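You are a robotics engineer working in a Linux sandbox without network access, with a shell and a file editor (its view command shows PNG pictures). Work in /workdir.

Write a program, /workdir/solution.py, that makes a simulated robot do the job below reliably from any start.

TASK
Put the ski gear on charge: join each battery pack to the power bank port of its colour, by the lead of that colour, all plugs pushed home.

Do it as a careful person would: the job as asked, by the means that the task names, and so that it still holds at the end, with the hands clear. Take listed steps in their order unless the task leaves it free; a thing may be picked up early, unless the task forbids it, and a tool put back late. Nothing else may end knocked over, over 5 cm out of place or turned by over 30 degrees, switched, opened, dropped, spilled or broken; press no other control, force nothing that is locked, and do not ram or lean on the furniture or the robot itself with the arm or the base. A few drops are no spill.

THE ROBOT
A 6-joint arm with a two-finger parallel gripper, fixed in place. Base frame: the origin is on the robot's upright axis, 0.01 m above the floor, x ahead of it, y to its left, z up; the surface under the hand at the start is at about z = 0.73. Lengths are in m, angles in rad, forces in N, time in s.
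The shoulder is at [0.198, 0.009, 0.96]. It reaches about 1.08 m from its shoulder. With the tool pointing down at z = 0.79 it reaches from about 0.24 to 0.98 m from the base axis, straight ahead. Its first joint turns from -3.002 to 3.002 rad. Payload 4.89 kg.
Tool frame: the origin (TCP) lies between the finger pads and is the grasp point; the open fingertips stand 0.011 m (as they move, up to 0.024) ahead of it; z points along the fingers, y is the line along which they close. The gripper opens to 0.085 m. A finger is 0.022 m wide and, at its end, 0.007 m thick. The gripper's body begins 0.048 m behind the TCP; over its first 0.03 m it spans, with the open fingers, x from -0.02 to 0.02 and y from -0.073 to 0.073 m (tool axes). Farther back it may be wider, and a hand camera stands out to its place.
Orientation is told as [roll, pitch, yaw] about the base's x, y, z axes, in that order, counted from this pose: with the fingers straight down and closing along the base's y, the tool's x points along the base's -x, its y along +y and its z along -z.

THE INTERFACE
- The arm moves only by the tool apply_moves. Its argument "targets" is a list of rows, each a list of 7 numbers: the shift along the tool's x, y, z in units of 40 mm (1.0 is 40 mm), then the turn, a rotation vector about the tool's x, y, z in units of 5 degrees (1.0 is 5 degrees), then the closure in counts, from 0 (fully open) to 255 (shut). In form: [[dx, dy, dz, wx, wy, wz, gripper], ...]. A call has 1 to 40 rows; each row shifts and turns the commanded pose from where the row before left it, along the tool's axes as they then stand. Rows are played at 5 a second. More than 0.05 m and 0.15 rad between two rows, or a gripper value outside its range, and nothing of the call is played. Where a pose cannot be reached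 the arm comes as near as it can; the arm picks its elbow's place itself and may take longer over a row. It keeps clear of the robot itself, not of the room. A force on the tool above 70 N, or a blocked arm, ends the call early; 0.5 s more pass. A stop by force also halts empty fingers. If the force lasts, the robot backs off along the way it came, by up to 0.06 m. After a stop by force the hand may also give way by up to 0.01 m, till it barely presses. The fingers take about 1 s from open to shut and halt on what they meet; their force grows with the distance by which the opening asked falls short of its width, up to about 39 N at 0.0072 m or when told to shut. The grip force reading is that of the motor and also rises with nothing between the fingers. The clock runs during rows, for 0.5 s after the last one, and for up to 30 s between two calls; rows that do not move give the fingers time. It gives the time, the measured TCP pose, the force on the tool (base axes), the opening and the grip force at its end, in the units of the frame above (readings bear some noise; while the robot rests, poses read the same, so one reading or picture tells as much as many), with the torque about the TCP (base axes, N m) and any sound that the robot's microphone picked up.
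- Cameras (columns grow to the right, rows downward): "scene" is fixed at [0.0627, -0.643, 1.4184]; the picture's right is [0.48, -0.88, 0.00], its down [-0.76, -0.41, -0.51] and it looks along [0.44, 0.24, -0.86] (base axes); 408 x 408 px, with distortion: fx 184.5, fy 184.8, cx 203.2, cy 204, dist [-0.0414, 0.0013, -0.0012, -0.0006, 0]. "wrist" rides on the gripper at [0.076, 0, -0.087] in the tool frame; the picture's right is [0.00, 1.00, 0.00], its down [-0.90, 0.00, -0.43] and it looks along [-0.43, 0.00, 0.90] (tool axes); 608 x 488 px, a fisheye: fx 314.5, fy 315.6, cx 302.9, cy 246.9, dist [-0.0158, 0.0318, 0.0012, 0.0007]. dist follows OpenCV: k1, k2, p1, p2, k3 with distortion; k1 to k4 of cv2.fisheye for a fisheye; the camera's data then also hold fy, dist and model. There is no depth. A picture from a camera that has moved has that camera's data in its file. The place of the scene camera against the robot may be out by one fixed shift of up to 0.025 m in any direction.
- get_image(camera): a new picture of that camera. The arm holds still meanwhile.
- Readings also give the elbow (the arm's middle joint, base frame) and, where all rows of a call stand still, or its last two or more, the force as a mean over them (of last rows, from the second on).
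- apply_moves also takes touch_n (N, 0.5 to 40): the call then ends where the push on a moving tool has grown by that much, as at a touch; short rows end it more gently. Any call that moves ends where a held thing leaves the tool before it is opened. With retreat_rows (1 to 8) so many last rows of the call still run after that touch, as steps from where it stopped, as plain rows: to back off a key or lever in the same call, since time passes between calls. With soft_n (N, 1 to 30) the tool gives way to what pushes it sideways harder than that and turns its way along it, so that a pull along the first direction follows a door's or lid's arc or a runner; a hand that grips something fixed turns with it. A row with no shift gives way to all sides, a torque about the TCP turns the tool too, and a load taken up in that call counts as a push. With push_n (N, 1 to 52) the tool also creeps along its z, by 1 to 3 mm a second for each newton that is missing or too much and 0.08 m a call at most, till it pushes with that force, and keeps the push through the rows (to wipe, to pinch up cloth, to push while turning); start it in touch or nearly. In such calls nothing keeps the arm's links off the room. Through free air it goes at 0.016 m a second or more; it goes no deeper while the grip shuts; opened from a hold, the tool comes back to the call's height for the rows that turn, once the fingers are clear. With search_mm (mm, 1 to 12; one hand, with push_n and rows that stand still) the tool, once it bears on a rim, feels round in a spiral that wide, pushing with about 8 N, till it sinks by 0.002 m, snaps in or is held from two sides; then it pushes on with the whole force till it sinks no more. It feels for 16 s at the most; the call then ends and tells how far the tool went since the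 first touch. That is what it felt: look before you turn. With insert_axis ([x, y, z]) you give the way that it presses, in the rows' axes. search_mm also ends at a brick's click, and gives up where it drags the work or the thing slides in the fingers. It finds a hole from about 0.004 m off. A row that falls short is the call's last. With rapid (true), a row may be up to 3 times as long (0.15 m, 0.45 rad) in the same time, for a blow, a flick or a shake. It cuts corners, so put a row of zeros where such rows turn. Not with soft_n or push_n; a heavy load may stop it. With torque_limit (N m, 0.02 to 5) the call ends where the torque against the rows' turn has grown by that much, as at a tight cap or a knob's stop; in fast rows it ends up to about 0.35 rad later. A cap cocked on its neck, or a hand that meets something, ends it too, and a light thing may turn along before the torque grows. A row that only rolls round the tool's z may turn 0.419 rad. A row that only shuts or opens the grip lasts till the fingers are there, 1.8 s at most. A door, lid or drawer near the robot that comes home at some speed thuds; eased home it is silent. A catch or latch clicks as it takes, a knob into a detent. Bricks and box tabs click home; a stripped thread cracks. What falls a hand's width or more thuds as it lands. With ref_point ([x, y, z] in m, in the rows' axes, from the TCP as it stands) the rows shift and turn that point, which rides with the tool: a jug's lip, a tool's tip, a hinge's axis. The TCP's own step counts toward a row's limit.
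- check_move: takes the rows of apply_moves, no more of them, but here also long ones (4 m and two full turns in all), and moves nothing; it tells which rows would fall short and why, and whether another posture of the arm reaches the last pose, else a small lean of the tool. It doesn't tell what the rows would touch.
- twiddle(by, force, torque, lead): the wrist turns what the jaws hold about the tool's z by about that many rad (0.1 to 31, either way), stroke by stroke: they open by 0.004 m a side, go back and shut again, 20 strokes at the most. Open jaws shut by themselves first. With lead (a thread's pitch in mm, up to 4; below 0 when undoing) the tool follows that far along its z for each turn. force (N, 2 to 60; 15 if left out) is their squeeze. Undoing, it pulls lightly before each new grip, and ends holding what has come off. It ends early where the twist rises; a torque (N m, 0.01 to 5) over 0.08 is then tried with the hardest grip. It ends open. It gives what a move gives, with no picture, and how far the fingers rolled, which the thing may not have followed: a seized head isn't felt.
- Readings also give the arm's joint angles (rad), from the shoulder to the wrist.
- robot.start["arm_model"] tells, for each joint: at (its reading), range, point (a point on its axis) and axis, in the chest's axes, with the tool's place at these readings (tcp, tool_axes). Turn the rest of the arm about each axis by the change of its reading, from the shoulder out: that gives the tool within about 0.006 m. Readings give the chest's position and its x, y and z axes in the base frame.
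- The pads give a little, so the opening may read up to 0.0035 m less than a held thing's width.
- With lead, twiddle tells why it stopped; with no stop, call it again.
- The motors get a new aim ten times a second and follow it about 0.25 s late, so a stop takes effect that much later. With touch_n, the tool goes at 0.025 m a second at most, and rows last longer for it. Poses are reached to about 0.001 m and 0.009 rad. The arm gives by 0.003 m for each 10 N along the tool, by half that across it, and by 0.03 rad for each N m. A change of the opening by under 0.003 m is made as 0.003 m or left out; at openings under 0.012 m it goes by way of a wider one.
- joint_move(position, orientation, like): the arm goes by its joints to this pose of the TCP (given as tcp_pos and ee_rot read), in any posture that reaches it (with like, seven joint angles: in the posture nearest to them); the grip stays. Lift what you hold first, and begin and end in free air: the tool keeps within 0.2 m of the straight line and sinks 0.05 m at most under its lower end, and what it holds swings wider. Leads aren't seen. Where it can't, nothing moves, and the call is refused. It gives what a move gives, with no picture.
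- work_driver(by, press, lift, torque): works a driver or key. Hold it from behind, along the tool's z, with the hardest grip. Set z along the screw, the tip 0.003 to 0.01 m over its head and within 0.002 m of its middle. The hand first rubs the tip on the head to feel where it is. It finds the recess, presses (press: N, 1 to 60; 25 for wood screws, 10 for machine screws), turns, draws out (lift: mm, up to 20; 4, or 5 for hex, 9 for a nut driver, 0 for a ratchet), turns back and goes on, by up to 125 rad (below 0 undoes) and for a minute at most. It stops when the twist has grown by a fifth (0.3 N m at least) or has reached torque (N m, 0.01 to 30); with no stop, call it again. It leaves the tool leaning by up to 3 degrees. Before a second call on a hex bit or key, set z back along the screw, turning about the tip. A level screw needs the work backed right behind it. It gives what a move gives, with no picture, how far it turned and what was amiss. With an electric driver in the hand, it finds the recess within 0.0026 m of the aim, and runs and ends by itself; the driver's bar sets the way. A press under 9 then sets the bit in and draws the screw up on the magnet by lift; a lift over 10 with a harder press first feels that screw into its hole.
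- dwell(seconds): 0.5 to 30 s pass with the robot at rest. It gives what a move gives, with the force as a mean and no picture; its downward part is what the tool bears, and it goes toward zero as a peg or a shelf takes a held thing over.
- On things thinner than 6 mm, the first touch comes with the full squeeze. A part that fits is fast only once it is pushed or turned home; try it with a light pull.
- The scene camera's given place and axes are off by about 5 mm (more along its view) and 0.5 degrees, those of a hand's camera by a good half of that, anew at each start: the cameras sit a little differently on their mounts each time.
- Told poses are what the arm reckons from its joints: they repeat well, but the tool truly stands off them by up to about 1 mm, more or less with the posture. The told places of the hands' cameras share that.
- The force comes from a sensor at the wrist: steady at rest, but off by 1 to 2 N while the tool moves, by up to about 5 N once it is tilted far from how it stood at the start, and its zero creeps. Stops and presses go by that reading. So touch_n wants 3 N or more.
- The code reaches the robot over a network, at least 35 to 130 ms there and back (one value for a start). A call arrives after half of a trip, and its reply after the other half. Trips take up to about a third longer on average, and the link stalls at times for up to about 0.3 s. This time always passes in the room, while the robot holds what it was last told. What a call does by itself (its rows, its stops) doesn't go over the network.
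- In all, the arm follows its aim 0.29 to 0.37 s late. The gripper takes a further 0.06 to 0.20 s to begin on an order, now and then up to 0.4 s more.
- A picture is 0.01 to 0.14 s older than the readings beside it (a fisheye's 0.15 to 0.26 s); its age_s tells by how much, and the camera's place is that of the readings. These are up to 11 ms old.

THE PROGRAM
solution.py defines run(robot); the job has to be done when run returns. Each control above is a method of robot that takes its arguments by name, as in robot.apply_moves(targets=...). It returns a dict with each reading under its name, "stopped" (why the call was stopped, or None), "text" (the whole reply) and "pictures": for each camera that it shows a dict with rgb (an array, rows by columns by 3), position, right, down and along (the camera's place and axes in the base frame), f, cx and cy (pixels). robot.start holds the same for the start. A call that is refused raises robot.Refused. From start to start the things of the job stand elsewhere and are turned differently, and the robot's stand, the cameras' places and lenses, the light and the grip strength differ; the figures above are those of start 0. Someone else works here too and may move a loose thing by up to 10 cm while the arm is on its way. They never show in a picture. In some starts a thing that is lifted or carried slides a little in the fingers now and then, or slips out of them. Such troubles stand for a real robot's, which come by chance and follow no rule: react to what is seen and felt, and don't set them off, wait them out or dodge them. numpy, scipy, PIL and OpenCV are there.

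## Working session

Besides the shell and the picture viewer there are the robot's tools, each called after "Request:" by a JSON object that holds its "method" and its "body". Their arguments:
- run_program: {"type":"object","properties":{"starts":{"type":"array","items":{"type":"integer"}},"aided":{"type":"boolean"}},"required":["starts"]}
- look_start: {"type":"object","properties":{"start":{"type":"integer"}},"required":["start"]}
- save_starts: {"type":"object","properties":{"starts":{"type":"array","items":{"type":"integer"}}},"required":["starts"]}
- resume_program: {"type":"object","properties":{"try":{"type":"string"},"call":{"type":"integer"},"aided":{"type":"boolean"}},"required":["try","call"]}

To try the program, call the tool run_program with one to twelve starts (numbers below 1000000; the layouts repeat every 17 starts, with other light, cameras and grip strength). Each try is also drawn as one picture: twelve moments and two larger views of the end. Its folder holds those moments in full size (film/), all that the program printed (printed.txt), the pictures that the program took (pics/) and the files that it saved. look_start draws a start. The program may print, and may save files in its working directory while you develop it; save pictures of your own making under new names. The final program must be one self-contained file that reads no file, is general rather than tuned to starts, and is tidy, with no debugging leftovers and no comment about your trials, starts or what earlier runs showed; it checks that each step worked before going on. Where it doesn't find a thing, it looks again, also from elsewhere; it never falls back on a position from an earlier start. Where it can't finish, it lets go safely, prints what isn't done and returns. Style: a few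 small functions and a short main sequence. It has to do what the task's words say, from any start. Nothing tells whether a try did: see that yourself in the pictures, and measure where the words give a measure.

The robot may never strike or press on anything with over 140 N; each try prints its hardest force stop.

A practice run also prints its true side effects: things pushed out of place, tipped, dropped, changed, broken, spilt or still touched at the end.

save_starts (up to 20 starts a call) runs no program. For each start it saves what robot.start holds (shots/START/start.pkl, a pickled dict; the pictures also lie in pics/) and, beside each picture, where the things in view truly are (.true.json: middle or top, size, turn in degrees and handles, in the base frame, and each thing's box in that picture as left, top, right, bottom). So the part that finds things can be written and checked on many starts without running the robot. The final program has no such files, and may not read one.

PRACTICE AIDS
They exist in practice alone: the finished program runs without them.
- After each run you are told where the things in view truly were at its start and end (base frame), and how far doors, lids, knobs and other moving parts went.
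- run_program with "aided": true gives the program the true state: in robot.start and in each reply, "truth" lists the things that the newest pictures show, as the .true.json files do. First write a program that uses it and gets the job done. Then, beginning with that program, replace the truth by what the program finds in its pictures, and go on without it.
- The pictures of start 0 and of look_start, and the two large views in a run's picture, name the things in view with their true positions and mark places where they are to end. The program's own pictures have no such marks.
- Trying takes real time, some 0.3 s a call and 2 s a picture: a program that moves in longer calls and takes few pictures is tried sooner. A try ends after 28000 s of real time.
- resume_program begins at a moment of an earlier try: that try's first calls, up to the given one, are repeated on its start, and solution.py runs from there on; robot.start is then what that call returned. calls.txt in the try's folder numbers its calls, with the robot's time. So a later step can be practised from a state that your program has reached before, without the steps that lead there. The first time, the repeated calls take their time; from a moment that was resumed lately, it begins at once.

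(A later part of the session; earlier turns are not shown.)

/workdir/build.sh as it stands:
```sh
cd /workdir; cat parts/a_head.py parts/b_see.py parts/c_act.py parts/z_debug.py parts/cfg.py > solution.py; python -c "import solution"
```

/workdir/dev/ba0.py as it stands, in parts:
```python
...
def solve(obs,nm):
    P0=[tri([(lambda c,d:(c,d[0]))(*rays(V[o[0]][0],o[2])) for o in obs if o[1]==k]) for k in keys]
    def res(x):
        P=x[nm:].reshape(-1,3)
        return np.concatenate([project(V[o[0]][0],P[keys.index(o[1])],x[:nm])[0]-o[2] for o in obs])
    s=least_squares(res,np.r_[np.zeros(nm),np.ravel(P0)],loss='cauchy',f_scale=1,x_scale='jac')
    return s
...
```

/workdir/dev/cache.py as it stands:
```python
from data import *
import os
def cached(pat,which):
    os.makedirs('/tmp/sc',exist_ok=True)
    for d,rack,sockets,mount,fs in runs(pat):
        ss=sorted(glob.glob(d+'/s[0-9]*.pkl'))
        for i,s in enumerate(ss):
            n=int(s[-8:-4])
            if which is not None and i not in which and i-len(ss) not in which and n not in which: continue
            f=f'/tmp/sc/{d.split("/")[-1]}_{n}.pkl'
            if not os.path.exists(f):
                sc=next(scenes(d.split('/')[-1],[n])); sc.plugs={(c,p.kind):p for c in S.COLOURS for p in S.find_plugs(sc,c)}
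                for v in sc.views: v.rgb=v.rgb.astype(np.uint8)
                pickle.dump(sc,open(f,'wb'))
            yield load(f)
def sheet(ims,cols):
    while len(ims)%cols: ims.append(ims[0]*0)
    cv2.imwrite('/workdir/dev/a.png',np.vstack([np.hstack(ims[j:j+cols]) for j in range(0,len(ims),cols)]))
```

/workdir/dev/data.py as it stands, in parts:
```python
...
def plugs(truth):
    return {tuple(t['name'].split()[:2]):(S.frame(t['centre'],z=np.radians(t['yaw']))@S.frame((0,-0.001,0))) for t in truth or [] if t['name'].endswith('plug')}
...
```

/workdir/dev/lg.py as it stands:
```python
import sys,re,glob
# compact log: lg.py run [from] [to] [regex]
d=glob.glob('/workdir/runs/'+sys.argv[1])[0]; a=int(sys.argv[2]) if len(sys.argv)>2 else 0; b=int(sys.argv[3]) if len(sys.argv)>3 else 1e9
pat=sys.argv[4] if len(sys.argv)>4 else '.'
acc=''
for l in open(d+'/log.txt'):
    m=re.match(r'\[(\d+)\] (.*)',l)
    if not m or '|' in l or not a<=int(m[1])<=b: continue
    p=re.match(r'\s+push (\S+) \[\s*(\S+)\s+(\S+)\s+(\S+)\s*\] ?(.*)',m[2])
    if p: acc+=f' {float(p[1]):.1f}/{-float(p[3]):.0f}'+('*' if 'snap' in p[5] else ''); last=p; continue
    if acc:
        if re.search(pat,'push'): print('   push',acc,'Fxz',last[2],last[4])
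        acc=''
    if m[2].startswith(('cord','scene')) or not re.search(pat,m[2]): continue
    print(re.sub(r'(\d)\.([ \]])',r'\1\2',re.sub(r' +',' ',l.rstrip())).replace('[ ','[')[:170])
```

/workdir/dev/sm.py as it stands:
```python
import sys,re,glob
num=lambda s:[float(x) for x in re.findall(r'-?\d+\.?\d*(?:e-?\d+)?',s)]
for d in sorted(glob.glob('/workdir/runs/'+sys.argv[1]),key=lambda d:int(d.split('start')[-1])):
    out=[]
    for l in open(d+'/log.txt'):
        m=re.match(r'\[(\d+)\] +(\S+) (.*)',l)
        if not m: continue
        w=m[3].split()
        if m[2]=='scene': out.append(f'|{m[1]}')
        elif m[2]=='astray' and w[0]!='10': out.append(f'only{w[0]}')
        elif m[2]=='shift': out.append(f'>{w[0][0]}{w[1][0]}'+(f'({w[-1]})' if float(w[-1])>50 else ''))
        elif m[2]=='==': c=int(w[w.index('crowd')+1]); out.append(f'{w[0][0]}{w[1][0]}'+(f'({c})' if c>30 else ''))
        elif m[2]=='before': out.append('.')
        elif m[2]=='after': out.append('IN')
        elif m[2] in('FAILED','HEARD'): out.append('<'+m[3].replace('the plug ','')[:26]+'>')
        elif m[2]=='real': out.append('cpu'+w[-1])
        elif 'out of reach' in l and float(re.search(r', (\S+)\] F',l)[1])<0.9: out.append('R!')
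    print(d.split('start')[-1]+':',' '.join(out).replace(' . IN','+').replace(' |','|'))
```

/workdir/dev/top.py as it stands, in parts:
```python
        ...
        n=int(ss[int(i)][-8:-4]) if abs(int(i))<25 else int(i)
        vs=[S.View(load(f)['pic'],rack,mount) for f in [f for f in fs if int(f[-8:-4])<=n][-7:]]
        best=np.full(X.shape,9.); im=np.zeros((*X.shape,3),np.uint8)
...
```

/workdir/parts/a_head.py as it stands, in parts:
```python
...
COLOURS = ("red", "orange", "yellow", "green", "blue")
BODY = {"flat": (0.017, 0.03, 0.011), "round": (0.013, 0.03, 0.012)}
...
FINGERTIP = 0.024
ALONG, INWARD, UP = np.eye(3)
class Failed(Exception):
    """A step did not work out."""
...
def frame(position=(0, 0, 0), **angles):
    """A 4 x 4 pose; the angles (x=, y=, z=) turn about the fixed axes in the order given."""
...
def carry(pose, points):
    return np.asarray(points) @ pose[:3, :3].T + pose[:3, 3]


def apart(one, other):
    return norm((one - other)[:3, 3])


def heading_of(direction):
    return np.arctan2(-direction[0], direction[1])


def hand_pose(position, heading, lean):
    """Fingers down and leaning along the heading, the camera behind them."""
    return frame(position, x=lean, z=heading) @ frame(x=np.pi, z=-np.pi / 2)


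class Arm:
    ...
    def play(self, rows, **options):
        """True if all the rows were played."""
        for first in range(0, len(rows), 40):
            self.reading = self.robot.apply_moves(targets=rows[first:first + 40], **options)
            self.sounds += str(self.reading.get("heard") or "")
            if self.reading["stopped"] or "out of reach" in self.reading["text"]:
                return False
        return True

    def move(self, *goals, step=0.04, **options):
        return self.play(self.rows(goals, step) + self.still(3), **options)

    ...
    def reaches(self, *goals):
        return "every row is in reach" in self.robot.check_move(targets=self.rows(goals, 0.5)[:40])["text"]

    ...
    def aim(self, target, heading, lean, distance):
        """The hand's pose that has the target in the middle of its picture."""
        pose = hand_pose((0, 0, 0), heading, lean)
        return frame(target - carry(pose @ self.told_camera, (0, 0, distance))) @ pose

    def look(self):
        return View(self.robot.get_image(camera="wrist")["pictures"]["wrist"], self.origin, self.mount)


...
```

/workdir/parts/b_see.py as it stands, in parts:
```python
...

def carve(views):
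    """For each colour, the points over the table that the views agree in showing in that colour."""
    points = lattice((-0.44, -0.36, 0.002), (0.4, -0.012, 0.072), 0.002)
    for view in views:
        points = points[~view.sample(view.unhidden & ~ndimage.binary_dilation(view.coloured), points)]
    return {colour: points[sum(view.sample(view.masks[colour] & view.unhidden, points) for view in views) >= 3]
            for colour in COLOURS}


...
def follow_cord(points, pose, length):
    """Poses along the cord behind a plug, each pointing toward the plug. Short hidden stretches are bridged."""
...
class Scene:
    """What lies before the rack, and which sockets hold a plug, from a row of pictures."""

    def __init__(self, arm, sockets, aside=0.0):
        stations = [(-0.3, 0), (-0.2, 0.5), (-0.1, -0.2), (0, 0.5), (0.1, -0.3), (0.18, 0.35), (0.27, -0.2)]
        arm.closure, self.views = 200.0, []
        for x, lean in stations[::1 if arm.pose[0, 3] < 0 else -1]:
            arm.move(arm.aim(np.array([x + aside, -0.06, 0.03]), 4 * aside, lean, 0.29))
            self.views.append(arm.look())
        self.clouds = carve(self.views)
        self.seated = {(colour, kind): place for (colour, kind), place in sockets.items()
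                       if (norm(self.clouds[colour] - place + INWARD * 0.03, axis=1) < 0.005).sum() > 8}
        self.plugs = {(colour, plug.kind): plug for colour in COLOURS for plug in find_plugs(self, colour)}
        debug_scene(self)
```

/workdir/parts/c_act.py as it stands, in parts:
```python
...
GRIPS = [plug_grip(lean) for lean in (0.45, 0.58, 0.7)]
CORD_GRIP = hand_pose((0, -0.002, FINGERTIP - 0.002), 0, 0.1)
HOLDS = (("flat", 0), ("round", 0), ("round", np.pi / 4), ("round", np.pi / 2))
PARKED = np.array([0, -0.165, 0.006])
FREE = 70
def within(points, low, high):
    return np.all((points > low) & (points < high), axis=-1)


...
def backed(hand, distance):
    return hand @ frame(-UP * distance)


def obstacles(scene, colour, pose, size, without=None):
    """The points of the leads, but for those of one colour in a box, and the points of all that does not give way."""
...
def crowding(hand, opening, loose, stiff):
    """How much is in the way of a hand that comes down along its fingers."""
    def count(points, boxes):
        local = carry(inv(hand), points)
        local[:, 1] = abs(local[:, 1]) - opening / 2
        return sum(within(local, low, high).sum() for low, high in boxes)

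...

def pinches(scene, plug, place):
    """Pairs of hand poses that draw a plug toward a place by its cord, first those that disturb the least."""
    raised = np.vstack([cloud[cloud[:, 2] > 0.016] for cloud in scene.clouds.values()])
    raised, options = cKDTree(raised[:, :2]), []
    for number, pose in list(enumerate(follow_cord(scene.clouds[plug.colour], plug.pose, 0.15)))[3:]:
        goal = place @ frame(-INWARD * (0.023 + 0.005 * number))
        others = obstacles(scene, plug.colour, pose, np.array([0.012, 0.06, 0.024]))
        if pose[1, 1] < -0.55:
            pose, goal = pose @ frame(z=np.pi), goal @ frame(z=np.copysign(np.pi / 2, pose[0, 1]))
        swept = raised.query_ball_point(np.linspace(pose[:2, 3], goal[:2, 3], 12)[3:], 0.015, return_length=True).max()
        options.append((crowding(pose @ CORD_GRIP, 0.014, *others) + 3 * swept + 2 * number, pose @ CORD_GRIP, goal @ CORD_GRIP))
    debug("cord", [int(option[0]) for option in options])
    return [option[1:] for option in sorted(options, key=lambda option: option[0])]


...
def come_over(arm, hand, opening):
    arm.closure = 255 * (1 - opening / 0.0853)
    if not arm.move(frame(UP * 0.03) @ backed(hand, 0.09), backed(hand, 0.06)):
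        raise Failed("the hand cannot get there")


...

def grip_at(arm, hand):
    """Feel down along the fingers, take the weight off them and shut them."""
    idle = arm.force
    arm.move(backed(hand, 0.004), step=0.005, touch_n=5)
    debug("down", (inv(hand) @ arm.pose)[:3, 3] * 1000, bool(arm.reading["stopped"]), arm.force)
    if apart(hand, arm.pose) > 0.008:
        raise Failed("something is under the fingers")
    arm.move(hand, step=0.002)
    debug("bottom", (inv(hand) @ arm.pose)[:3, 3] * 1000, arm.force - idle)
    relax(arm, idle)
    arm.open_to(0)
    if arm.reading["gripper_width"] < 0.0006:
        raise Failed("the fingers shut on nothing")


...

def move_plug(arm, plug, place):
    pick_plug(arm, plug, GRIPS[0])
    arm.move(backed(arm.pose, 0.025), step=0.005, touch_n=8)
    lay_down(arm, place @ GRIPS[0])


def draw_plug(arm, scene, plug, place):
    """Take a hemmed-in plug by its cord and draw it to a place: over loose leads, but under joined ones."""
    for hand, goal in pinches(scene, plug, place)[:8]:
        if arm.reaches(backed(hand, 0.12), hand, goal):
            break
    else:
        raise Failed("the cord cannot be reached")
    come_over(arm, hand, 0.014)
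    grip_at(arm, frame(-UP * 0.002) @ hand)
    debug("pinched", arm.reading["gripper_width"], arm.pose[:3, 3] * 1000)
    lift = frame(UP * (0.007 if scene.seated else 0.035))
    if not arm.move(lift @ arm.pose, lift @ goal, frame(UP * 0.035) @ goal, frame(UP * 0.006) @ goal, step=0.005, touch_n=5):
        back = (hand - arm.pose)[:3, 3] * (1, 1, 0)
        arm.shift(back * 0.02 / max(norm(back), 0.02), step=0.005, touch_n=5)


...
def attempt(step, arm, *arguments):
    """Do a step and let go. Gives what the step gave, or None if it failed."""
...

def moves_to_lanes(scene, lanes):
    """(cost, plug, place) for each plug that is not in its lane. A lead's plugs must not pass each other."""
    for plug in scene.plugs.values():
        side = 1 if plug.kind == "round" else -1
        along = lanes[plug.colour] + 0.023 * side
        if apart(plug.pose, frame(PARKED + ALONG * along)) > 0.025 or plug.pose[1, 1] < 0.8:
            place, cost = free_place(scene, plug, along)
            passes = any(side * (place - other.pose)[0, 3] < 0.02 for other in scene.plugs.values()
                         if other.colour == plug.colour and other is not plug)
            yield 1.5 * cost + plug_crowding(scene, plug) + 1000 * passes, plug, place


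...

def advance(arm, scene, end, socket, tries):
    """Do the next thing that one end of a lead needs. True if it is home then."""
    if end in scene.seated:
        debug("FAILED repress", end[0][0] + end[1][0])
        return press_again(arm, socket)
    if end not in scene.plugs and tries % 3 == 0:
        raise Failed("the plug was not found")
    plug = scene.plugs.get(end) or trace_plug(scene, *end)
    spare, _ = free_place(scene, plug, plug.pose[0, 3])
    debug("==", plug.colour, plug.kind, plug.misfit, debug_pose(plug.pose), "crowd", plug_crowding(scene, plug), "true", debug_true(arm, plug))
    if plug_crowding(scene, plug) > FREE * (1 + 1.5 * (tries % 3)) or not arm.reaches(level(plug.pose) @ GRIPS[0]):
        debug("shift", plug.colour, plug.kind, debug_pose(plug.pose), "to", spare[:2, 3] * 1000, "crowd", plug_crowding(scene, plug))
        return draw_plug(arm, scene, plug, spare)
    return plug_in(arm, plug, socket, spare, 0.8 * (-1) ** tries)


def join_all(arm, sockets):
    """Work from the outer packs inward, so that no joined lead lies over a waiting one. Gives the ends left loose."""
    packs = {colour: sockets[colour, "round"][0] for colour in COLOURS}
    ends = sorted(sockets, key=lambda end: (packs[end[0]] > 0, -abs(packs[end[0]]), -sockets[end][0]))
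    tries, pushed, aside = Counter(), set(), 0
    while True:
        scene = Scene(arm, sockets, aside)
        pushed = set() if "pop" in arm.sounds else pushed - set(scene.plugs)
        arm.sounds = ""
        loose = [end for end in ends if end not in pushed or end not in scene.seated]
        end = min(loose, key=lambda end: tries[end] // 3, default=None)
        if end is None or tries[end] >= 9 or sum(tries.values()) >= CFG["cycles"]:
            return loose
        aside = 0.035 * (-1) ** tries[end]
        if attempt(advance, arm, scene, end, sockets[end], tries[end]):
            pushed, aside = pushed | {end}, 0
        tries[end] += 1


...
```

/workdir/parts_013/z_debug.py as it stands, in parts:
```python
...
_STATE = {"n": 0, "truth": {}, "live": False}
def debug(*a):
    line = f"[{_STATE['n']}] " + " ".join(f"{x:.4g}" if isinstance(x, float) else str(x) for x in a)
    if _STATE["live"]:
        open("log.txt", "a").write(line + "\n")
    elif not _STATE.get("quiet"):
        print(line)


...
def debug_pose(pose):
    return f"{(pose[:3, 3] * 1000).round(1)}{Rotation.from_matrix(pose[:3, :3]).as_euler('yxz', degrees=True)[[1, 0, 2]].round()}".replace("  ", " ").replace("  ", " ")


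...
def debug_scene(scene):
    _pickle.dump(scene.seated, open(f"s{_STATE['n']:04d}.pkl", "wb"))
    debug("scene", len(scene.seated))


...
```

View /workdir/dev/a.png

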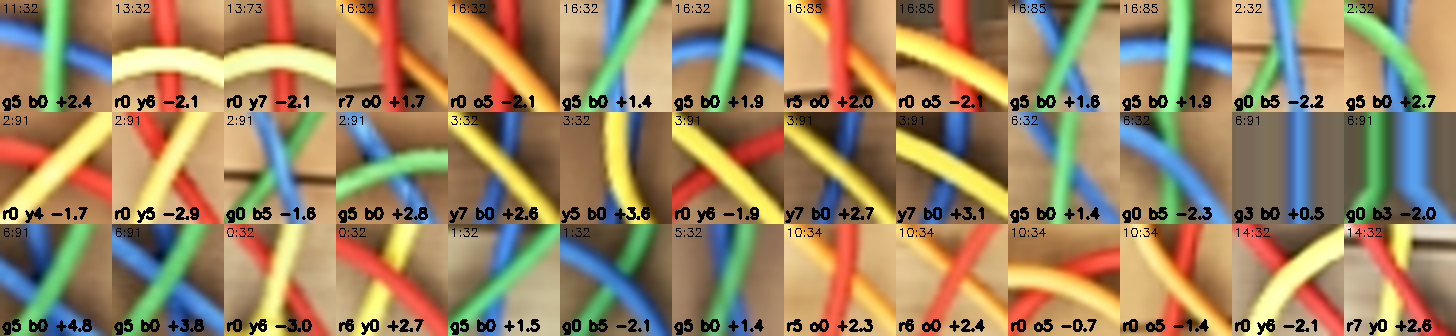

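```bash
cd /workdir/dev; cat > cr.py <<'E'
from cache import *
from numpy.linalg import norm
def cross(sc):
    paths={k:np.array(S.follow_cord(sc.clouds[k[0]],p.pose,.17)) for k,p in sc.plugs.items()}
    done=[];out=[]
    for (a,A),(b,B) in itertools.combinations(paths.items(),2):
        if a[0]==b[0] or not len(A) or not len(B): continue
        for i in range(len(A)-1):
            for j in range(len(B)-1):
                p,q=A[i,:2,3],B[j,:2,3]
                if norm(p-q)>.012: continue
                t,u=np.linalg.solve(np.array([A[i+1,:2,3]-p,q-B[j+1,:2,3]]).T,q-p)
                if 0<=t<1 and 0<=u<1:
                    x=p+t*(A[i+1,:2,3]-p)
                    if any(norm(x-y)<.004 for y in done): continue
                    done.append(x); za,zb=A[max(i-1,0):i+3,2,3].mean(),B[max(j-1,0):j+3,2,3].mean()
                    out.append(f"{a[0][0]}{a[1][0]}{i*5}{'>' if za>zb else '<'}{b[0][0]}{b[1][0]}{j*5}")
    return out
if __name__=='__main__':
  for a in sys.argv[1:]:
    r,ii=a.split(':')
    for sc in cached(r,eval('['+ii+']')): print(sc.name.split('start')[1],*cross(sc))
E
python cr.py '014*t3:0,1,2,3,4,5' '014*t13:0,3,4,5' '013*t0:0,1,2,3' '013*t14:0,1,2,3,4' '013*t10:0,1,2,3' '013*t1:0,1,2' '014*t16:0,5' '014*t2:0,2' '014*t6:0'; python top.py 4 0.58 '013*t0:0,198,238,279' '013*t14:0,198,240,281' '013*t10:0,196,237,278' '014*t16:257,302,345,390'
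```

```text
3:32 yr65>bf65 yr130>br115
3:91 rf135<yf35 yr60>bf60 yf60>bf135
3:150 rf135>yf100 rr90>yf45
3:173 rf140<yf100 rr85>yf45
3:197 rr95>yf50
3:220
13:32 rr65<yr155
13:137 rr85<yr100
13:159 rr80<yr105
13:191
0:32 rr65<yf5 rf115>yf75
0:96 rr70<yf10 rf90>yf95
0:149 rr70<yf70
0:184 rr70<yf70
14:32 rr85<yr130 rr10>yf70
14:96 rr90<yr95 rr10>yf70
14:140
14:160 gf100<br65
14:184 rr100>yf105
10:34 rf115>of80 rf55>or55 rr130<of125 rr80<or115
10:99 rf100>of70 rf20>or70
10:157 rf65>or70
10:182 rf65>or70
1:32 gf25>br80 gf95<bf135
1:96 gf25>br85 gf95<bf80
1:160 gf95>br85
16:32 rf20>or65 rf90<of115 gf25>br90 gf90>bf140
16:217 rf75>or95 gf35>br105 gf90>bf135
2:32 gf105<br55 gf135>br85
2:140 gf80<br100 gf115>br135
6:32 gf35>br65 gf110<bf115
```

View /workdir/dev/a.png

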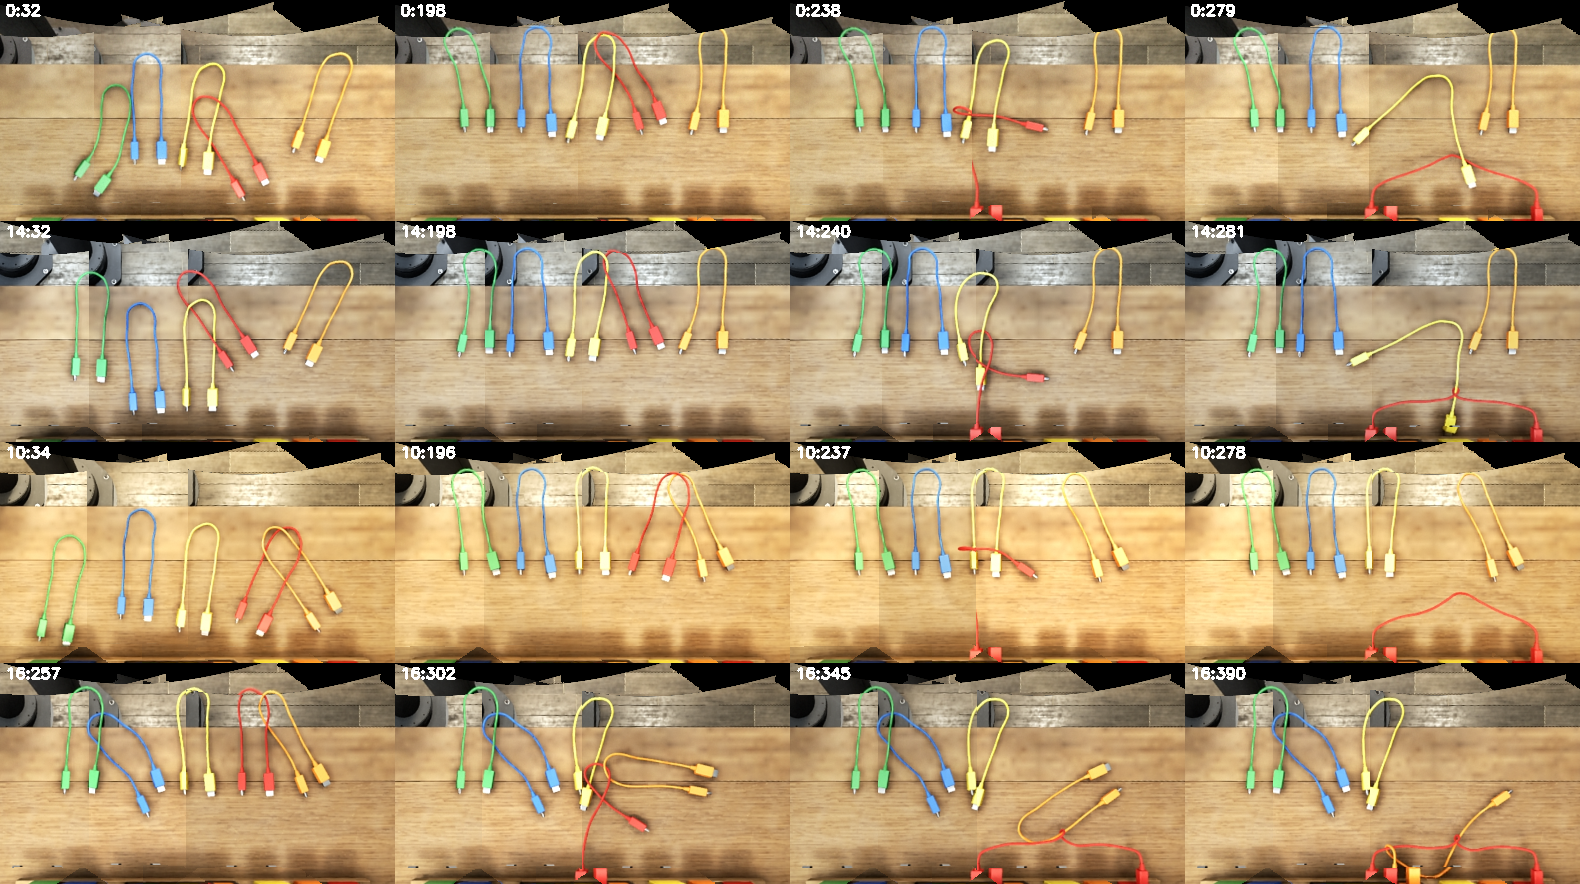

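```bash
cd /workdir/runs; for k in "green flat" "blue flat"; do echo $k; for d in 013* 014*; do grep "== $k" $d/log.txt | sed -n "$([[ $d == 013* ]] && echo 2 || echo 1)p" | sed 's/.*flat [0-9.]* //; s/ true.*//; s/crowd//; s/\.[0-9]*//g; s/  */ /g' | tr '\n' ';'; done; echo; done; grep -h -B1 "did not get to" 014*/log.txt | sed 's/apply_moves//; s/  */ /g' | cut -c1-260; grep -h HEARD 014*/log.txt; cd ../dev; python lg.py '014*t4' 330 460 'push|FAIL|after' ;  python lg.py '014*t12' 215 295 'push|FAIL|after|before|lean'; python lg.py '014*t15' 178 300 'push|FAIL|after|before|held'; python - <<'E'
from cache import *
for sc in cached('014*t1[25]',[0]):
    print([len(S.follow_cord(sc.clouds[k[0]],p.pose,.5))*5 for k,p in sc.plugs.items()],[round(1000*max(S.apart(q,p.pose) for q in S.follow_cord(sc.clouds[k[0]],p.pose,.5))) for k,p in sc.plugs.items()])
E
```

```text
green flat
[ 131 -104 6][ 1 -0 36] 0;[ 131 -126 7][ 4 16 54] 0;[ 171 -137 5][ 2 3 57] 32;[ 139 -108 7][ 2 6 53] 0;[154 -91 5][-0 4 42] 0;[ 130 -132 8][-3 8 33] 158;[ 133 -125 5][ 2 3 55] 2;[ 135 -118 5][ 1 3 54] 0;[ 139 -109 6][ 1 1 52] 3;[ 143 -102 6][ 2 6 49] 0;[ 139 -121 5][-2 -0 36] 734;[ 144 -102 5][ 1 2 49] 0;[ 141 -102 6 ][-0 3 48] 0;[237 -39 11][ -1 8 -19] 2931;
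blue flat
[ 65 -135 6][ 1 1 63] 32;[ 119 -166 6][3 1 8] 4;[ 52 -139 5][ 1 8 68] 0;[ 213 -188 7][-2 1 12] 0;[ 68 -165 5][1 9 5] 0;[ 67 -163 6][1 5 5] 0;[ 69 -139 6][3 7 8] 127;[ 42 -142 5][ 1 2 63] 7;[ 45 -112 7][ -4 3 124] 1011;[ 77 -150 5][ 0 -1 59] 190;[ 53 -138 5 ][ 1 2 66] 0;[ 105 -141 6][ 3 -1 -8] 86;[ 58 -159 6][ 1 0 69] 0;[ 43 -145 5][ 0 3 59] 0;[ 63 -116 5][-0 1 55] 0;[ 76 -134 5][-0 -2 53] 22;
[186] | 40 {'touch_n': 10} t 427.7 [0.5365, -0.4167, 0.8217] F [0.6, -0.4, 0.5] w 0 31.1 stopped in row 34: the held thing left the tool; the commanded pose is now the measured on
[186] FAILED the plug did not get to its socket
--
[509] | 14 {'touch_n': 5} t 1061 [0.456, -0.3858, 0.7711] F [1.3, -1.4, 3.0] w 0.0127 38.9 stopped in row 13: the force on the tool changed by as much as was asked; the commanded po
[509] FAILED the plug did not get to its socket
--
[486] | 19 {'touch_n': 5} t 978.9 [0.4731, -0.5962, 0.7723] F [-1.8, -0.3, 1.3] w 0.0132 33.1 stopped in row 17: the force on the tool changed by as much as was asked; the commanded po
[486] FAILED the plug did not get to its socket
[338] FAILED repress rr
   push  0.0/-0 1.9/0 3.8/-0 5.7/0 6.2/4 6.5/7 7.1/12 7.4/19 10.0/17* 10.7/21* 11.1/23* 11.3/29* Fxz 3.45 3.8
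   push  0.0/-0 1.7/-0 2.9/2 4.3/5 5.3/10 6.7/12 Fxz 1.16 0.6
[396] after [1.8 -4.4 1.5][0 0 -0] [0.71 0.89 -0.5 ]
[412] FAILED repress of
   push  0.0/-0 1.3/2 3.9/1 4.9/4 5.2/9 5.6/14 5.9/20 6.2/23 6.6/28 10.4/26* 10.5/30* 10.6/35* 10.8/40* Fxz 4.03 3.6
[458] FAILED the fingers shut on nothing
[215] lean [1]
[226] before [1.1 -1.9 -0.3][-5 0 0] [-0.12 0.6 0.3 ]
   push  0.0/-0 2.2/1 2.9/4 3.3/10 5.1/10 5.7/14 6.4/16 7.0/21 7.5/25 7.8/33 8.0/37 Fxz 6.93 1.6
[240] after [0.8 -2.9 0.7][-4 -0 0] [-3.95 -1.44 -1.1 ]
[256] FAILED repress rr
   push  0.0/-0 1.9/1 4.4/1 6.2/2 7.5/1 8.2/6 8.5/11 8.9/17 10.5/17* 11.4/20* 11.4/25* Fxz 3.92 0.3
[295] lean [0]
[186] FAILED the plug did not get to its socket
[239] held 0.08949 [0.4 0 -3.2][0 -0 0] true [-1 1 1.8][-16 -0 -0]
[240] FAILED the plug sits askew
[266] held 0.08759 [0.4 0 1.9][0 0 -0] true [-0.8 -0.1 -1.9][3 -0 1]
[269] before [-0.8 -2.5 -1.2][6 0 -0] [-0.36 0.72 1 ]
   push  0.0/-0 2.0/2 3.0/4 3.8/7 4.9/10 5.4/13 6.3/17 6.8/20 7.3/24 7.4/27 10.9/25* 11.2/28* 11.3/32* 12.1/38* Fxz 1.81 3.1
[286] after [-1.2 -0.4 -1.1][4 -0 -0] [-4.23 -0.36 -1.9 ]
[120, 145, 75, 115, 350, 350, 345, 345, 350, 350] [138, 161, 93, 133, 170, 169, 167, 166, 170, 170]
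[345, 345, 350, 350, 350, 350, 345, 345, 345, 345] [167, 168, 171, 169, 170, 169, 166, 165, 169, 169]
```

```bash
cd /workdir && cp -r parts parts_014 && python - <<'E'
def edit(p):
    global s,path
    path=p; s=open(p).read()
def save(): open(path,'w').write(s)
def sub(a,b):
    global s
    assert s.count(a)==1,(s.count(a),a); s=s.replace(a,b)
def between(a,b): return s[s.index(a):s.index(b)]
edit('parts/b_see.py')
sub(between("    def __init__(self, arm, sockets, aside=0.0):","        self.clouds = carve"),'''    def __init__(self, arm, sockets, stations, aside=0.0):
        arm.closure, self.views = 200.0, []
        for x, y, lean in stations[::1 if arm.pose[0, 3] < 0 else -1]:
            arm.move(arm.aim(np.array([x + aside, y, 0.03]), 4 * aside, lean, 0.29))
            self.views.append(arm.look())
''')
sub('''

def carve(views):''','''FRONT_ROW = [(-0.3, -0.06, 0), (-0.2, -0.06, 0.5), (-0.1, -0.06, -0.2), (0, -0.06, 0.5), (0.1, -0.06, -0.3),
             (0.18, -0.06, 0.35), (0.27, -0.06, -0.2)]
BACK_ROW = [(x, -0.22, -0.3) for x in (0.24, 0.12, 0, -0.12, -0.24)]


def carve(views):''')
save()
edit('parts/c_act.py')
sub(between("def move_plug","def draw_plug"),'''def lift_lead(arm, scene, colour, lead, place):
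    """Lift a lead by its middle, so that others slide off it, and lay it down at a place with its plugs trailing."""
    def route(hand):
        over = [lead @ frame((0, 0.01, 0.05)), lead @ frame((0, 0.08, 0.19)), place @ frame((0, 0.11, 0.19)),
                place @ frame((0, 0.05, 0.05)), place @ frame((0, 0.03, 0.02)), place @ frame(UP * 0.006)]
        return [pose @ inv(lead) @ hand for pose in over]

    hand = next((hand for hand in middle_pinches(scene, colour) if arm.reaches(backed(hand, 0.12), hand, *route(hand))), None)
    if hand is None:
        raise Failed("the cord cannot be reached")
    come_over(arm, hand, 0.014)
    grip_at(arm, hand)
    debug("pinched", arm.reading["gripper_width"], arm.pose[:3, 3] * 1000)
    debug_hang(arm, route(hand))
    arm.move(*route(hand)[2:], step=0.005, touch_n=6)


''')
sub("grip_at(arm, frame(-UP * 0.002) @ hand)","grip_at(arm, hand)")
sub("CORD_GRIP = hand_pose((0, -0.002, FINGERTIP - 0.002), 0, 0.1)","CORD_GRIP = hand_pose((0, -0.002, FINGERTIP - 0.004), 0, 0.1)")
sub("def pinches(scene, plug, place):",'''def pinch_crowding(scene, colour, pose):
    return crowding(pose @ CORD_GRIP, 0.014, *obstacles(scene, colour, pose, np.array([0.012, 0.06, 0.024])))


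def middle_pinches(scene, colour):
    """Hand poses on the middle of a lead, best first."""
    options = [(pinch_crowding(scene, colour, pose) + 10 * abs(number - 30), pose) for kind in BODY
               for number, pose in list(enumerate(follow_cord(scene.clouds[colour], scene.plugs[colour, kind].pose, 0.17)))[22:]]
    debug("cord", [int(option[0]) for option in options])
    return [pose @ frame(z=turn) @ CORD_GRIP for _, pose in sorted(options, key=lambda option: option[0])[:5]
            for turn in (0, np.pi)[::1 if pose[1, 1] > 0 else -1]]


def pinches(scene, plug, place):''')
sub('''        others = obstacles(scene, plug.colour, pose, np.array([0.012, 0.06, 0.024]))
''','')
sub("crowding(pose @ CORD_GRIP, 0.014, *others) + 3","pinch_crowding(scene, plug.colour, pose) + 3")
sub(between("def moves_to_lanes","def advance"),'''def lead_pose(scene, colour):
    """A level pose between a lead's plugs that points away from its middle, or None if the lead is not seen whole."""
    plugs = [plug for plug in scene.plugs.values() if plug.colour == colour]
    middles = [pose[:3, 3] for plug in plugs for pose in follow_cord(scene.clouds[colour], plug.pose, 0.16)[22:][-1:]]
    if len(plugs) < 2 or not middles:
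        return None
    between = (plugs[0].pose + plugs[1].pose)[:3, 3] / 2
    return frame(between * (1, 1, 0), z=heading_of(between - np.mean(middles, axis=0)))


def joining_order(sockets):
    """On each side from the outer pack inward, so that no joined lead lies over a waiting one."""
    return sorted(COLOURS, key=lambda colour: (sockets[colour, "round"][0] > 0, -abs(sockets[colour, "round"][0])))


def lay_out(arm, sockets):
    """Part the leads and lay them side by side, farther from the rack than the joined ones will reach."""
    def in_lane(colour):
        plugs = [inv(lanes[colour]) @ plug.pose for plug in scene.plugs.values() if plug.colour == colour]
        return len(plugs) == 2 and all(0.012 < abs(plug[0, 3]) < 0.04 and abs(plug[1, 3]) < 0.02 and plug[1, 1] > 0.9 for plug in plugs)

    def hindrance(colour):
        others = np.vstack([cloud for other, cloud in scene.clouds.items() if other != colour and other not in moved] + [UP])
        return within(carry(inv(lanes[colour]), others), (-0.035, -0.17, 0), (0.035, 0.07, 1)).sum()

    lanes = {colour: frame((x, PARKED[1], 0)) for colour, x in zip(joining_order(sockets), LANES)}
    for _ in range(CFG["rounds"]):
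        scene, moved = Scene(arm, sockets, FRONT_ROW + BACK_ROW), []
        astray = {colour: lead_pose(scene, colour) for colour in COLOURS if not in_lane(colour)}
        debug("astray", len(scene.plugs), {colour: None if lead is None else debug_pose(lead) for colour, lead in astray.items()})
        astray = {colour: lead for colour, lead in astray.items() if lead is not None}
        if not astray:
            return
        while astray:
            colour = min(astray, key=hindrance)
            if moved and hindrance(colour) > FREE:
                break
            debug("shift", colour, "lead", hindrance(colour))
            attempt(lift_lead, arm, scene, colour, astray.pop(colour), lanes[colour])
            moved.append(colour)
            touched = cKDTree(scene.clouds[colour])
            astray = {other: lead for other, lead in astray.items() if touched.query(scene.clouds[other])[0].min() > 0.006}


''')
sub("PARKED = np","LANES = (-0.11, -0.21, 0.065, 0.155, 0.245)\nPARKED = np")
sub(between('''    """Work from the outer packs''',"    tries, pushed, aside = Counter"),'''    """Join the leads one by one, putting off an end that gives trouble. Gives the ends left loose."""
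    ends = list(itertools.product(joining_order(sockets), BODY))
''')
sub("Scene(arm, sockets, aside)","Scene(arm, sockets, FRONT_ROW, aside)")
save()
open('parts/z_debug.py','a').write('''

def debug_hang(arm, route):
    arm.move(*route[:2], step=0.005, touch_n=6)
    cv2.imwrite(f"h{_STATE['n']:04d}.png", arm.robot._r.get_image(camera="scene")["pictures"]["scene"]["rgb"][..., ::-1])
    _STATE["n"] += 1
''')
edit('parts/z_debug.py')
sub('''    debug("scene", len(scene.seated))''','''    open(f"n{_STATE['n']:04d}_{len(scene.views)}", "w")
    debug("scene", len(scene.seated))''')
save()
for p in ('dev/data.py','dev/top.py'):
    edit(p); s=s.replace("<=n][-7:]","<=n][-nviews(d,n):]")
    if 'data' in p: s+='''
def nviews(d,n):
    g=glob.glob(f'{d}/n{n:04d}_*'); return int(g[0].split('_')[-1]) if g else 7
'''
    save()
open('dev/ed.py','w').write('''
class Ed:
    def __init__(s,p): s.p='/workdir/'+p; s.t=open(s.p).read()
    def sub(s,a,b):
        assert s.t.count(a)==1,(s.t.count(a),a); s.t=s.t.replace(a,b); open(s.p,'w').write(s.t)
    def span(s,a,b,new): i=s.t.index(a); s.sub(s.t[i:s.t.index(b,i) if b else None],new)
''')
E
cat > parts/cfg.py <<'E'


CFG = {"cycles": 0, "most": 36, "rounds": 3}
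E
sh build.sh
```

```text
(no output)
```

Request:
{"method": "run_program", "body": {"starts": [14,6,4,16], "aided": true}}

```text
start 14: the program ran to its end; ended at 372 s after 169 calls; force stops 0; side effects: none; picture: runs/015_start14/film.png
truly, at the start (base frame, m): red charging lead middle [0.313, -0.586, 0.747]; red flat plug middle [0.372, -0.669, 0.75], turned -158.0 degrees; red round plug middle [0.329, -0.686, 0.751], turned -157.0 degrees; orange charging lead middle [0.522, -0.611, 0.747]; orange flat plug middle [0.48, -0.704, 0.75], turned 143.0 degrees; orange round plug middle [0.443, -0.676, 0.751], turned 143.0 degrees; yellow charging lead middle [0.292, -0.643, 0.748]; yellow flat plug middle [0.295, -0.745, 0.75], turned 169.0 degrees; yellow round plug middle [0.25, -0.736, 0.751], turned 169.0 degrees; blue charging lead middle [0.193, -0.629, 0.747]; blue flat plug middle [0.203, -0.73, 0.75], turned 173.0 degrees; blue round plug middle [0.158, -0.725, 0.751], turned 173.0 degrees; green charging lead middle [0.118, -0.557, 0.747]; green flat plug middle [0.116, -0.658, 0.75], turned 166.0 degrees; green round plug middle [0.071, -0.647, 0.751], turned 166.0 degrees
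truly, at the end (base frame, m): red charging lead middle [0.43, -0.553, 0.726]; red flat plug middle [0.435, -0.62, 0.753], turned -42.0 degrees; red round plug middle [0.345, -0.592, 0.751], turned -65.0 degrees; orange charging lead middle [0.522, -0.611, 0.747]; orange flat plug middle [0.48, -0.704, 0.75], turned 143.0 degrees; orange round plug middle [0.443, -0.676, 0.751], turned 143.0 degrees; yellow charging lead middle [0.288, -0.531, 0.716]; yellow flat plug middle [0.215, -0.538, 0.75], turned 91.0 degrees; yellow round plug middle [0.274, -0.607, 0.752], turned 147.0 degrees; blue charging lead middle [0.039, -0.48, 0.748]; blue flat plug middle [0.06, -0.585, 0.753], turned 20.0 degrees; blue round plug middle [0.02, -0.546, 0.752], turned -165.0 degrees; green charging lead middle [0.16, -0.491, 0.715]; green flat plug middle [0.149, -0.532, 0.75], turned -8.0 degrees; green round plug middle [0.098, -0.545, 0.751], turned -53.0 degrees; shortbread middle [0.649, -0.799, 0.755], turned -104.0 degrees
Not done: the red lead's flat plug is not home.
Not done: the red lead's round plug is not home.
Not done: the orange lead's flat plug is not home.
Not done: the orange lead's round plug is not home.
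Not done: the yellow lead's flat plug is not home.
Not done: the yellow lead's round plug is not home.
Not done: the green lead's flat plug is not home.
Not done: the green lead's round plug is not home.
Not done: the blue lead's flat plug is not home.
Not done: the blue lead's round plug is not home.

start 6: the program ran to its end; ended at 279 s after 146 calls; force stops 0; side effects: gear lead red usb on the floor; gear lead red dc on the floor; picture: runs/015_start6/film.png
truly, at the start (base frame, m): red charging lead middle [0.43, -0.494, 0.733]; red flat plug middle [0.456, -0.592, 0.737], turned -179.0 degrees; red round plug middle [0.41, -0.594, 0.737], turned -179.0 degrees; orange charging lead middle [0.509, -0.563, 0.734]; orange flat plug middle [0.534, -0.662, 0.737], turned -179.0 degrees; orange round plug middle [0.488, -0.663, 0.737], turned -179.0 degrees; yellow charging lead middle [0.352, -0.51, 0.734]; yellow flat plug middle [0.356, -0.611, 0.737], turned 169.0 degrees; yellow round plug middle [0.311, -0.603, 0.737], turned 169.0 degrees; blue charging lead middle [0.177, -0.531, 0.734]; blue flat plug middle [0.237, -0.605, 0.737], turned -162.0 degrees; blue round plug middle [0.197, -0.637, 0.737], turned -155.0 degrees; green charging lead middle [0.146, -0.511, 0.734]; green flat plug middle [0.146, -0.613, 0.737], turned 170.0 degrees; green round plug middle [0.102, -0.602, 0.737], turned 168.0 degrees; carousel post middle [-0.127, -0.689, 0.811], turned 173.0 degrees
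truly, at the end (base frame, m): orange charging lead middle [0.541, -0.425, 0.731]; orange flat plug middle [0.547, -0.513, 0.737], turned 161.0 degrees; orange round plug middle [0.505, -0.511, 0.737], turned -174.0 degrees; yellow charging lead middle [0.274, -0.386, 0.747]; yellow flat plug middle [0.301, -0.469, 0.737], turned 174.0 degrees; yellow round plug middle [0.257, -0.474, 0.737], turned -165.0 degrees; blue charging lead middle [0.177, -0.531, 0.734]; blue flat plug middle [0.237, -0.605, 0.737], turned -162.0 degrees; blue round plug middle [0.197, -0.637, 0.737], turned -155.0 degrees; green charging lead middle [0.146, -0.511, 0.734]; green flat plug middle [0.146, -0.613, 0.737], turned 170.0 degrees; green round plug middle [0.102, -0.602, 0.737], turned 168.0 degrees; shortbread middle [0.717, -0.677, 0.741], turned -100.0 degrees; nougat middle [0.729, -0.583, 0.741], turned -94.0 degrees; beeswax candle middle [0.705, -0.771, 0.742], turned 173.0 degrees; marzipan middle [0.791, -0.687, 0.741], turned -95.0 degrees
Not done: the red lead's flat plug is not home.
Not done: the red lead's round plug is not home.
Not done: the orange lead's flat plug is not home.
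Not done: the orange lead's round plug is not home.
Not done: the yellow lead's flat plug is not home.
Not done: the yellow lead's round plug is not home.
Not done: the green lead's flat plug is not home.
Not done: the green lead's round plug is not home.
Not done: the blue lead's flat plug is not home.
Not done: the blue lead's round plug is not home.

start 4: the program ran to its end; ended at 288 s after 146 calls; force stops 0; side effects: gear lead red usb on the floor; gear lead red dc on the floor; gear lead orange usb on the floor; gear lead orange dc on the floor; picture: runs/015_start4/film.png
truly, at the start (base frame, m): red charging lead middle [0.433, -0.541, 0.744]; red flat plug middle [0.415, -0.641, 0.747], turned 157.0 degrees; red round plug middle [0.373, -0.623, 0.747], turned 157.0 degrees; orange charging lead middle [0.565, -0.609, 0.744]; orange flat plug middle [0.536, -0.707, 0.747], turned 151.0 degrees; orange round plug middle [0.496, -0.684, 0.747], turned 151.0 degrees; yellow charging lead middle [0.287, -0.527, 0.744]; yellow flat plug middle [0.322, -0.622, 0.747], turned -173.0 degrees; yellow round plug middle [0.277, -0.628, 0.747], turned -173.0 degrees; blue charging lead middle [0.173, -0.525, 0.744]; blue flat plug middle [0.199, -0.623, 0.747], turned -178.0 degrees; blue round plug middle [0.153, -0.625, 0.747], turned -178.0 degrees; green charging lead middle [0.1, -0.47, 0.744]; green flat plug middle [0.095, -0.571, 0.747], turned 164.0 degrees; green round plug middle [0.051, -0.558, 0.747], turned 164.0 degrees; forest scene leaflet middle [0.107, -0.849, 0.874], turned -14.0 degrees
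truly, at the end (base frame, m): red round plug middle [0.538, -0.302, 0.008], turned 8.0 degrees; orange charging lead middle [0.334, -0.23, 0.016]; orange round plug middle [0.452, -0.218, 0.008], turned -31.0 degrees; yellow charging lead middle [0.248, -0.403, 0.724]; yellow flat plug middle [0.298, -0.482, 0.747], turned 33.0 degrees; yellow round plug middle [0.231, -0.463, 0.748], turned 28.0 degrees; blue charging lead middle [0.173, -0.525, 0.744]; blue flat plug middle [0.199, -0.623, 0.747], turned -178.0 degrees; blue round plug middle [0.153, -0.625, 0.747], turned -178.0 degrees; green charging lead middle [0.1, -0.47, 0.744]; green flat plug middle [0.095, -0.571, 0.747], turned 164.0 degrees; green round plug middle [0.051, -0.558, 0.747], turned 164.0 degrees; shortbread middle [0.659, -0.711, 0.751], turned -107.0 degrees; nougat middle [0.682, -0.619, 0.751], turned -101.0 degrees; beeswax candle middle [0.636, -0.803, 0.752], turned 166.0 degrees; marzipan middle [0.732, -0.729, 0.751], turned -102.0 degrees
Not done: the red lead's flat plug is not home.
Not done: the red lead's round plug is not home.
Not done: the orange lead's flat plug is not home.
Not done: the orange lead's round plug is not home.
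Not done: the yellow lead's flat plug is not home.
Not done: the yellow lead's round plug is not home.
Not done: the green lead's flat plug is not home.
Not done: the green lead's round plug is not home.
Not done: the blue lead's flat plug is not home.
Not done: the blue lead's round plug is not home.

start 16: the program ran to its end; ended at 331 s after 159 calls; force stops 0; side effects: none; picture: runs/015_start16/film.png
truly, at the start (base frame, m): red charging lead middle [0.539, -0.37, 0.734]; red flat plug middle [0.555, -0.47, 0.737], turned 178.0 degrees; red round plug middle [0.509, -0.468, 0.737], turned 177.0 degrees; orange charging lead middle [0.572, -0.403, 0.735]; orange flat plug middle [0.648, -0.47, 0.737], turned -144.0 degrees; orange round plug middle [0.611, -0.498, 0.737], turned -144.0 degrees; yellow charging lead middle [0.474, -0.457, 0.734]; yellow flat plug middle [0.504, -0.554, 0.737], turned -176.0 degrees; yellow round plug middle [0.459, -0.558, 0.737], turned -176.0 degrees; blue charging lead middle [0.333, -0.471, 0.734]; blue flat plug middle [0.383, -0.56, 0.737], turned -164.0 degrees; blue round plug middle [0.338, -0.573, 0.737], turned -164.0 degrees; green charging lead middle [0.297, -0.412, 0.735]; green flat plug middle [0.29, -0.512, 0.737], turned 164.0 degrees; green round plug middle [0.246, -0.501, 0.737], turned 162.0 degrees; carousel post middle [0.008, -0.677, 0.811], turned -176.0 degrees
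truly, at the end (base frame, m): red charging lead middle [0.539, -0.37, 0.734]; red flat plug middle [0.555, -0.47, 0.737], turned 178.0 degrees; red round plug middle [0.51, -0.468, 0.737], turned 177.0 degrees; orange charging lead middle [0.572, -0.403, 0.735]; orange flat plug middle [0.648, -0.47, 0.737], turned -144.0 degrees; orange round plug middle [0.611, -0.498, 0.737], turned -144.0 degrees; yellow charging lead middle [0.349, -0.307, 0.744]; yellow flat plug middle [0.38, -0.385, 0.737], turned 175.0 degrees; yellow round plug middle [0.344, -0.398, 0.737], turned -155.0 degrees; blue charging lead middle [0.155, -0.347, 0.744]; blue flat plug middle [0.2, -0.446, 0.737], turned -158.0 degrees; blue round plug middle [0.151, -0.424, 0.737], turned -147.0 degrees; green charging lead middle [0.259, -0.406, 0.75]; green flat plug middle [0.258, -0.502, 0.74], turned 88.0 degrees; green round plug middle [0.238, -0.503, 0.738], turned -176.0 degrees; shortbread middle [0.834, -0.503, 0.741], turned -89.0 degrees
Not done: the red lead's flat plug is not home.
Not done: the red lead's round plug is not home.
Not done: the orange lead's flat plug is not home.
Not done: the orange lead's round plug is not home.
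Not done: the yellow lead's flat plug is not home.
Not done: the yellow lead's round plug is not home.
Not done: the green lead's flat plug is not home.
Not done: the green lead's round plug is not home.
Not done: the blue lead's flat plug is not home.
Not done: the blue lead's round plug is not home.
```

```bash
cd /workdir/dev; python sm.py '015*'; python top.py 4 0.58 '015*t4:0,1' '015*t14:1,2' '015*t6:1,2' '015*t16:1,3'; python - <<'E'
import cv2,glob,numpy as np
a=cv2.imread('a.png'); fs=sorted(glob.glob('../runs/015*/h0*.png'))[:8:2]
ims=[cv2.resize(cv2.imread(f)[80:380,60:360],(a.shape[1]//4,)*2,interpolation=cv2.INTER_CUBIC) for f in fs]
cv2.imwrite('a.png',np.vstack([a,np.hstack(ims)])); print(fs)
E
grep -h "|check" ../runs/015*/log.txt | cut -d' ' -f2- | cut -c1-140 | sed 's/[0-9.]\+/N/g' | sort | uniq -c | sort -rn | head -5
```

```text
4: |42 >rl|81 >ol <thud> <thud, thud, thud>|117 only6 >yl(126)|146 cpu19.06
6: |42 >ol|81 >rl(53) <thud, thud>|117 only8 >yl(401)|146 cpu18.98
14: |42 >rl >gl|91 >bl >yl|143 >bl|169 cpu17.82
16: |42 >bl|82 >yl >bl|133 >bl|159 cpu19.42
['../runs/015_start14/h0049.png', '../runs/015_start14/h0100.png', '../runs/015_start14/h0150.png', '../runs/015_start16/h0092.png']
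      1 |check would fall short: row N, N, N, N, N, N, N, N, N, N, N, N, N, N, N, N, N, N, N, N, N, N, N, N, N, N (row N: join
```

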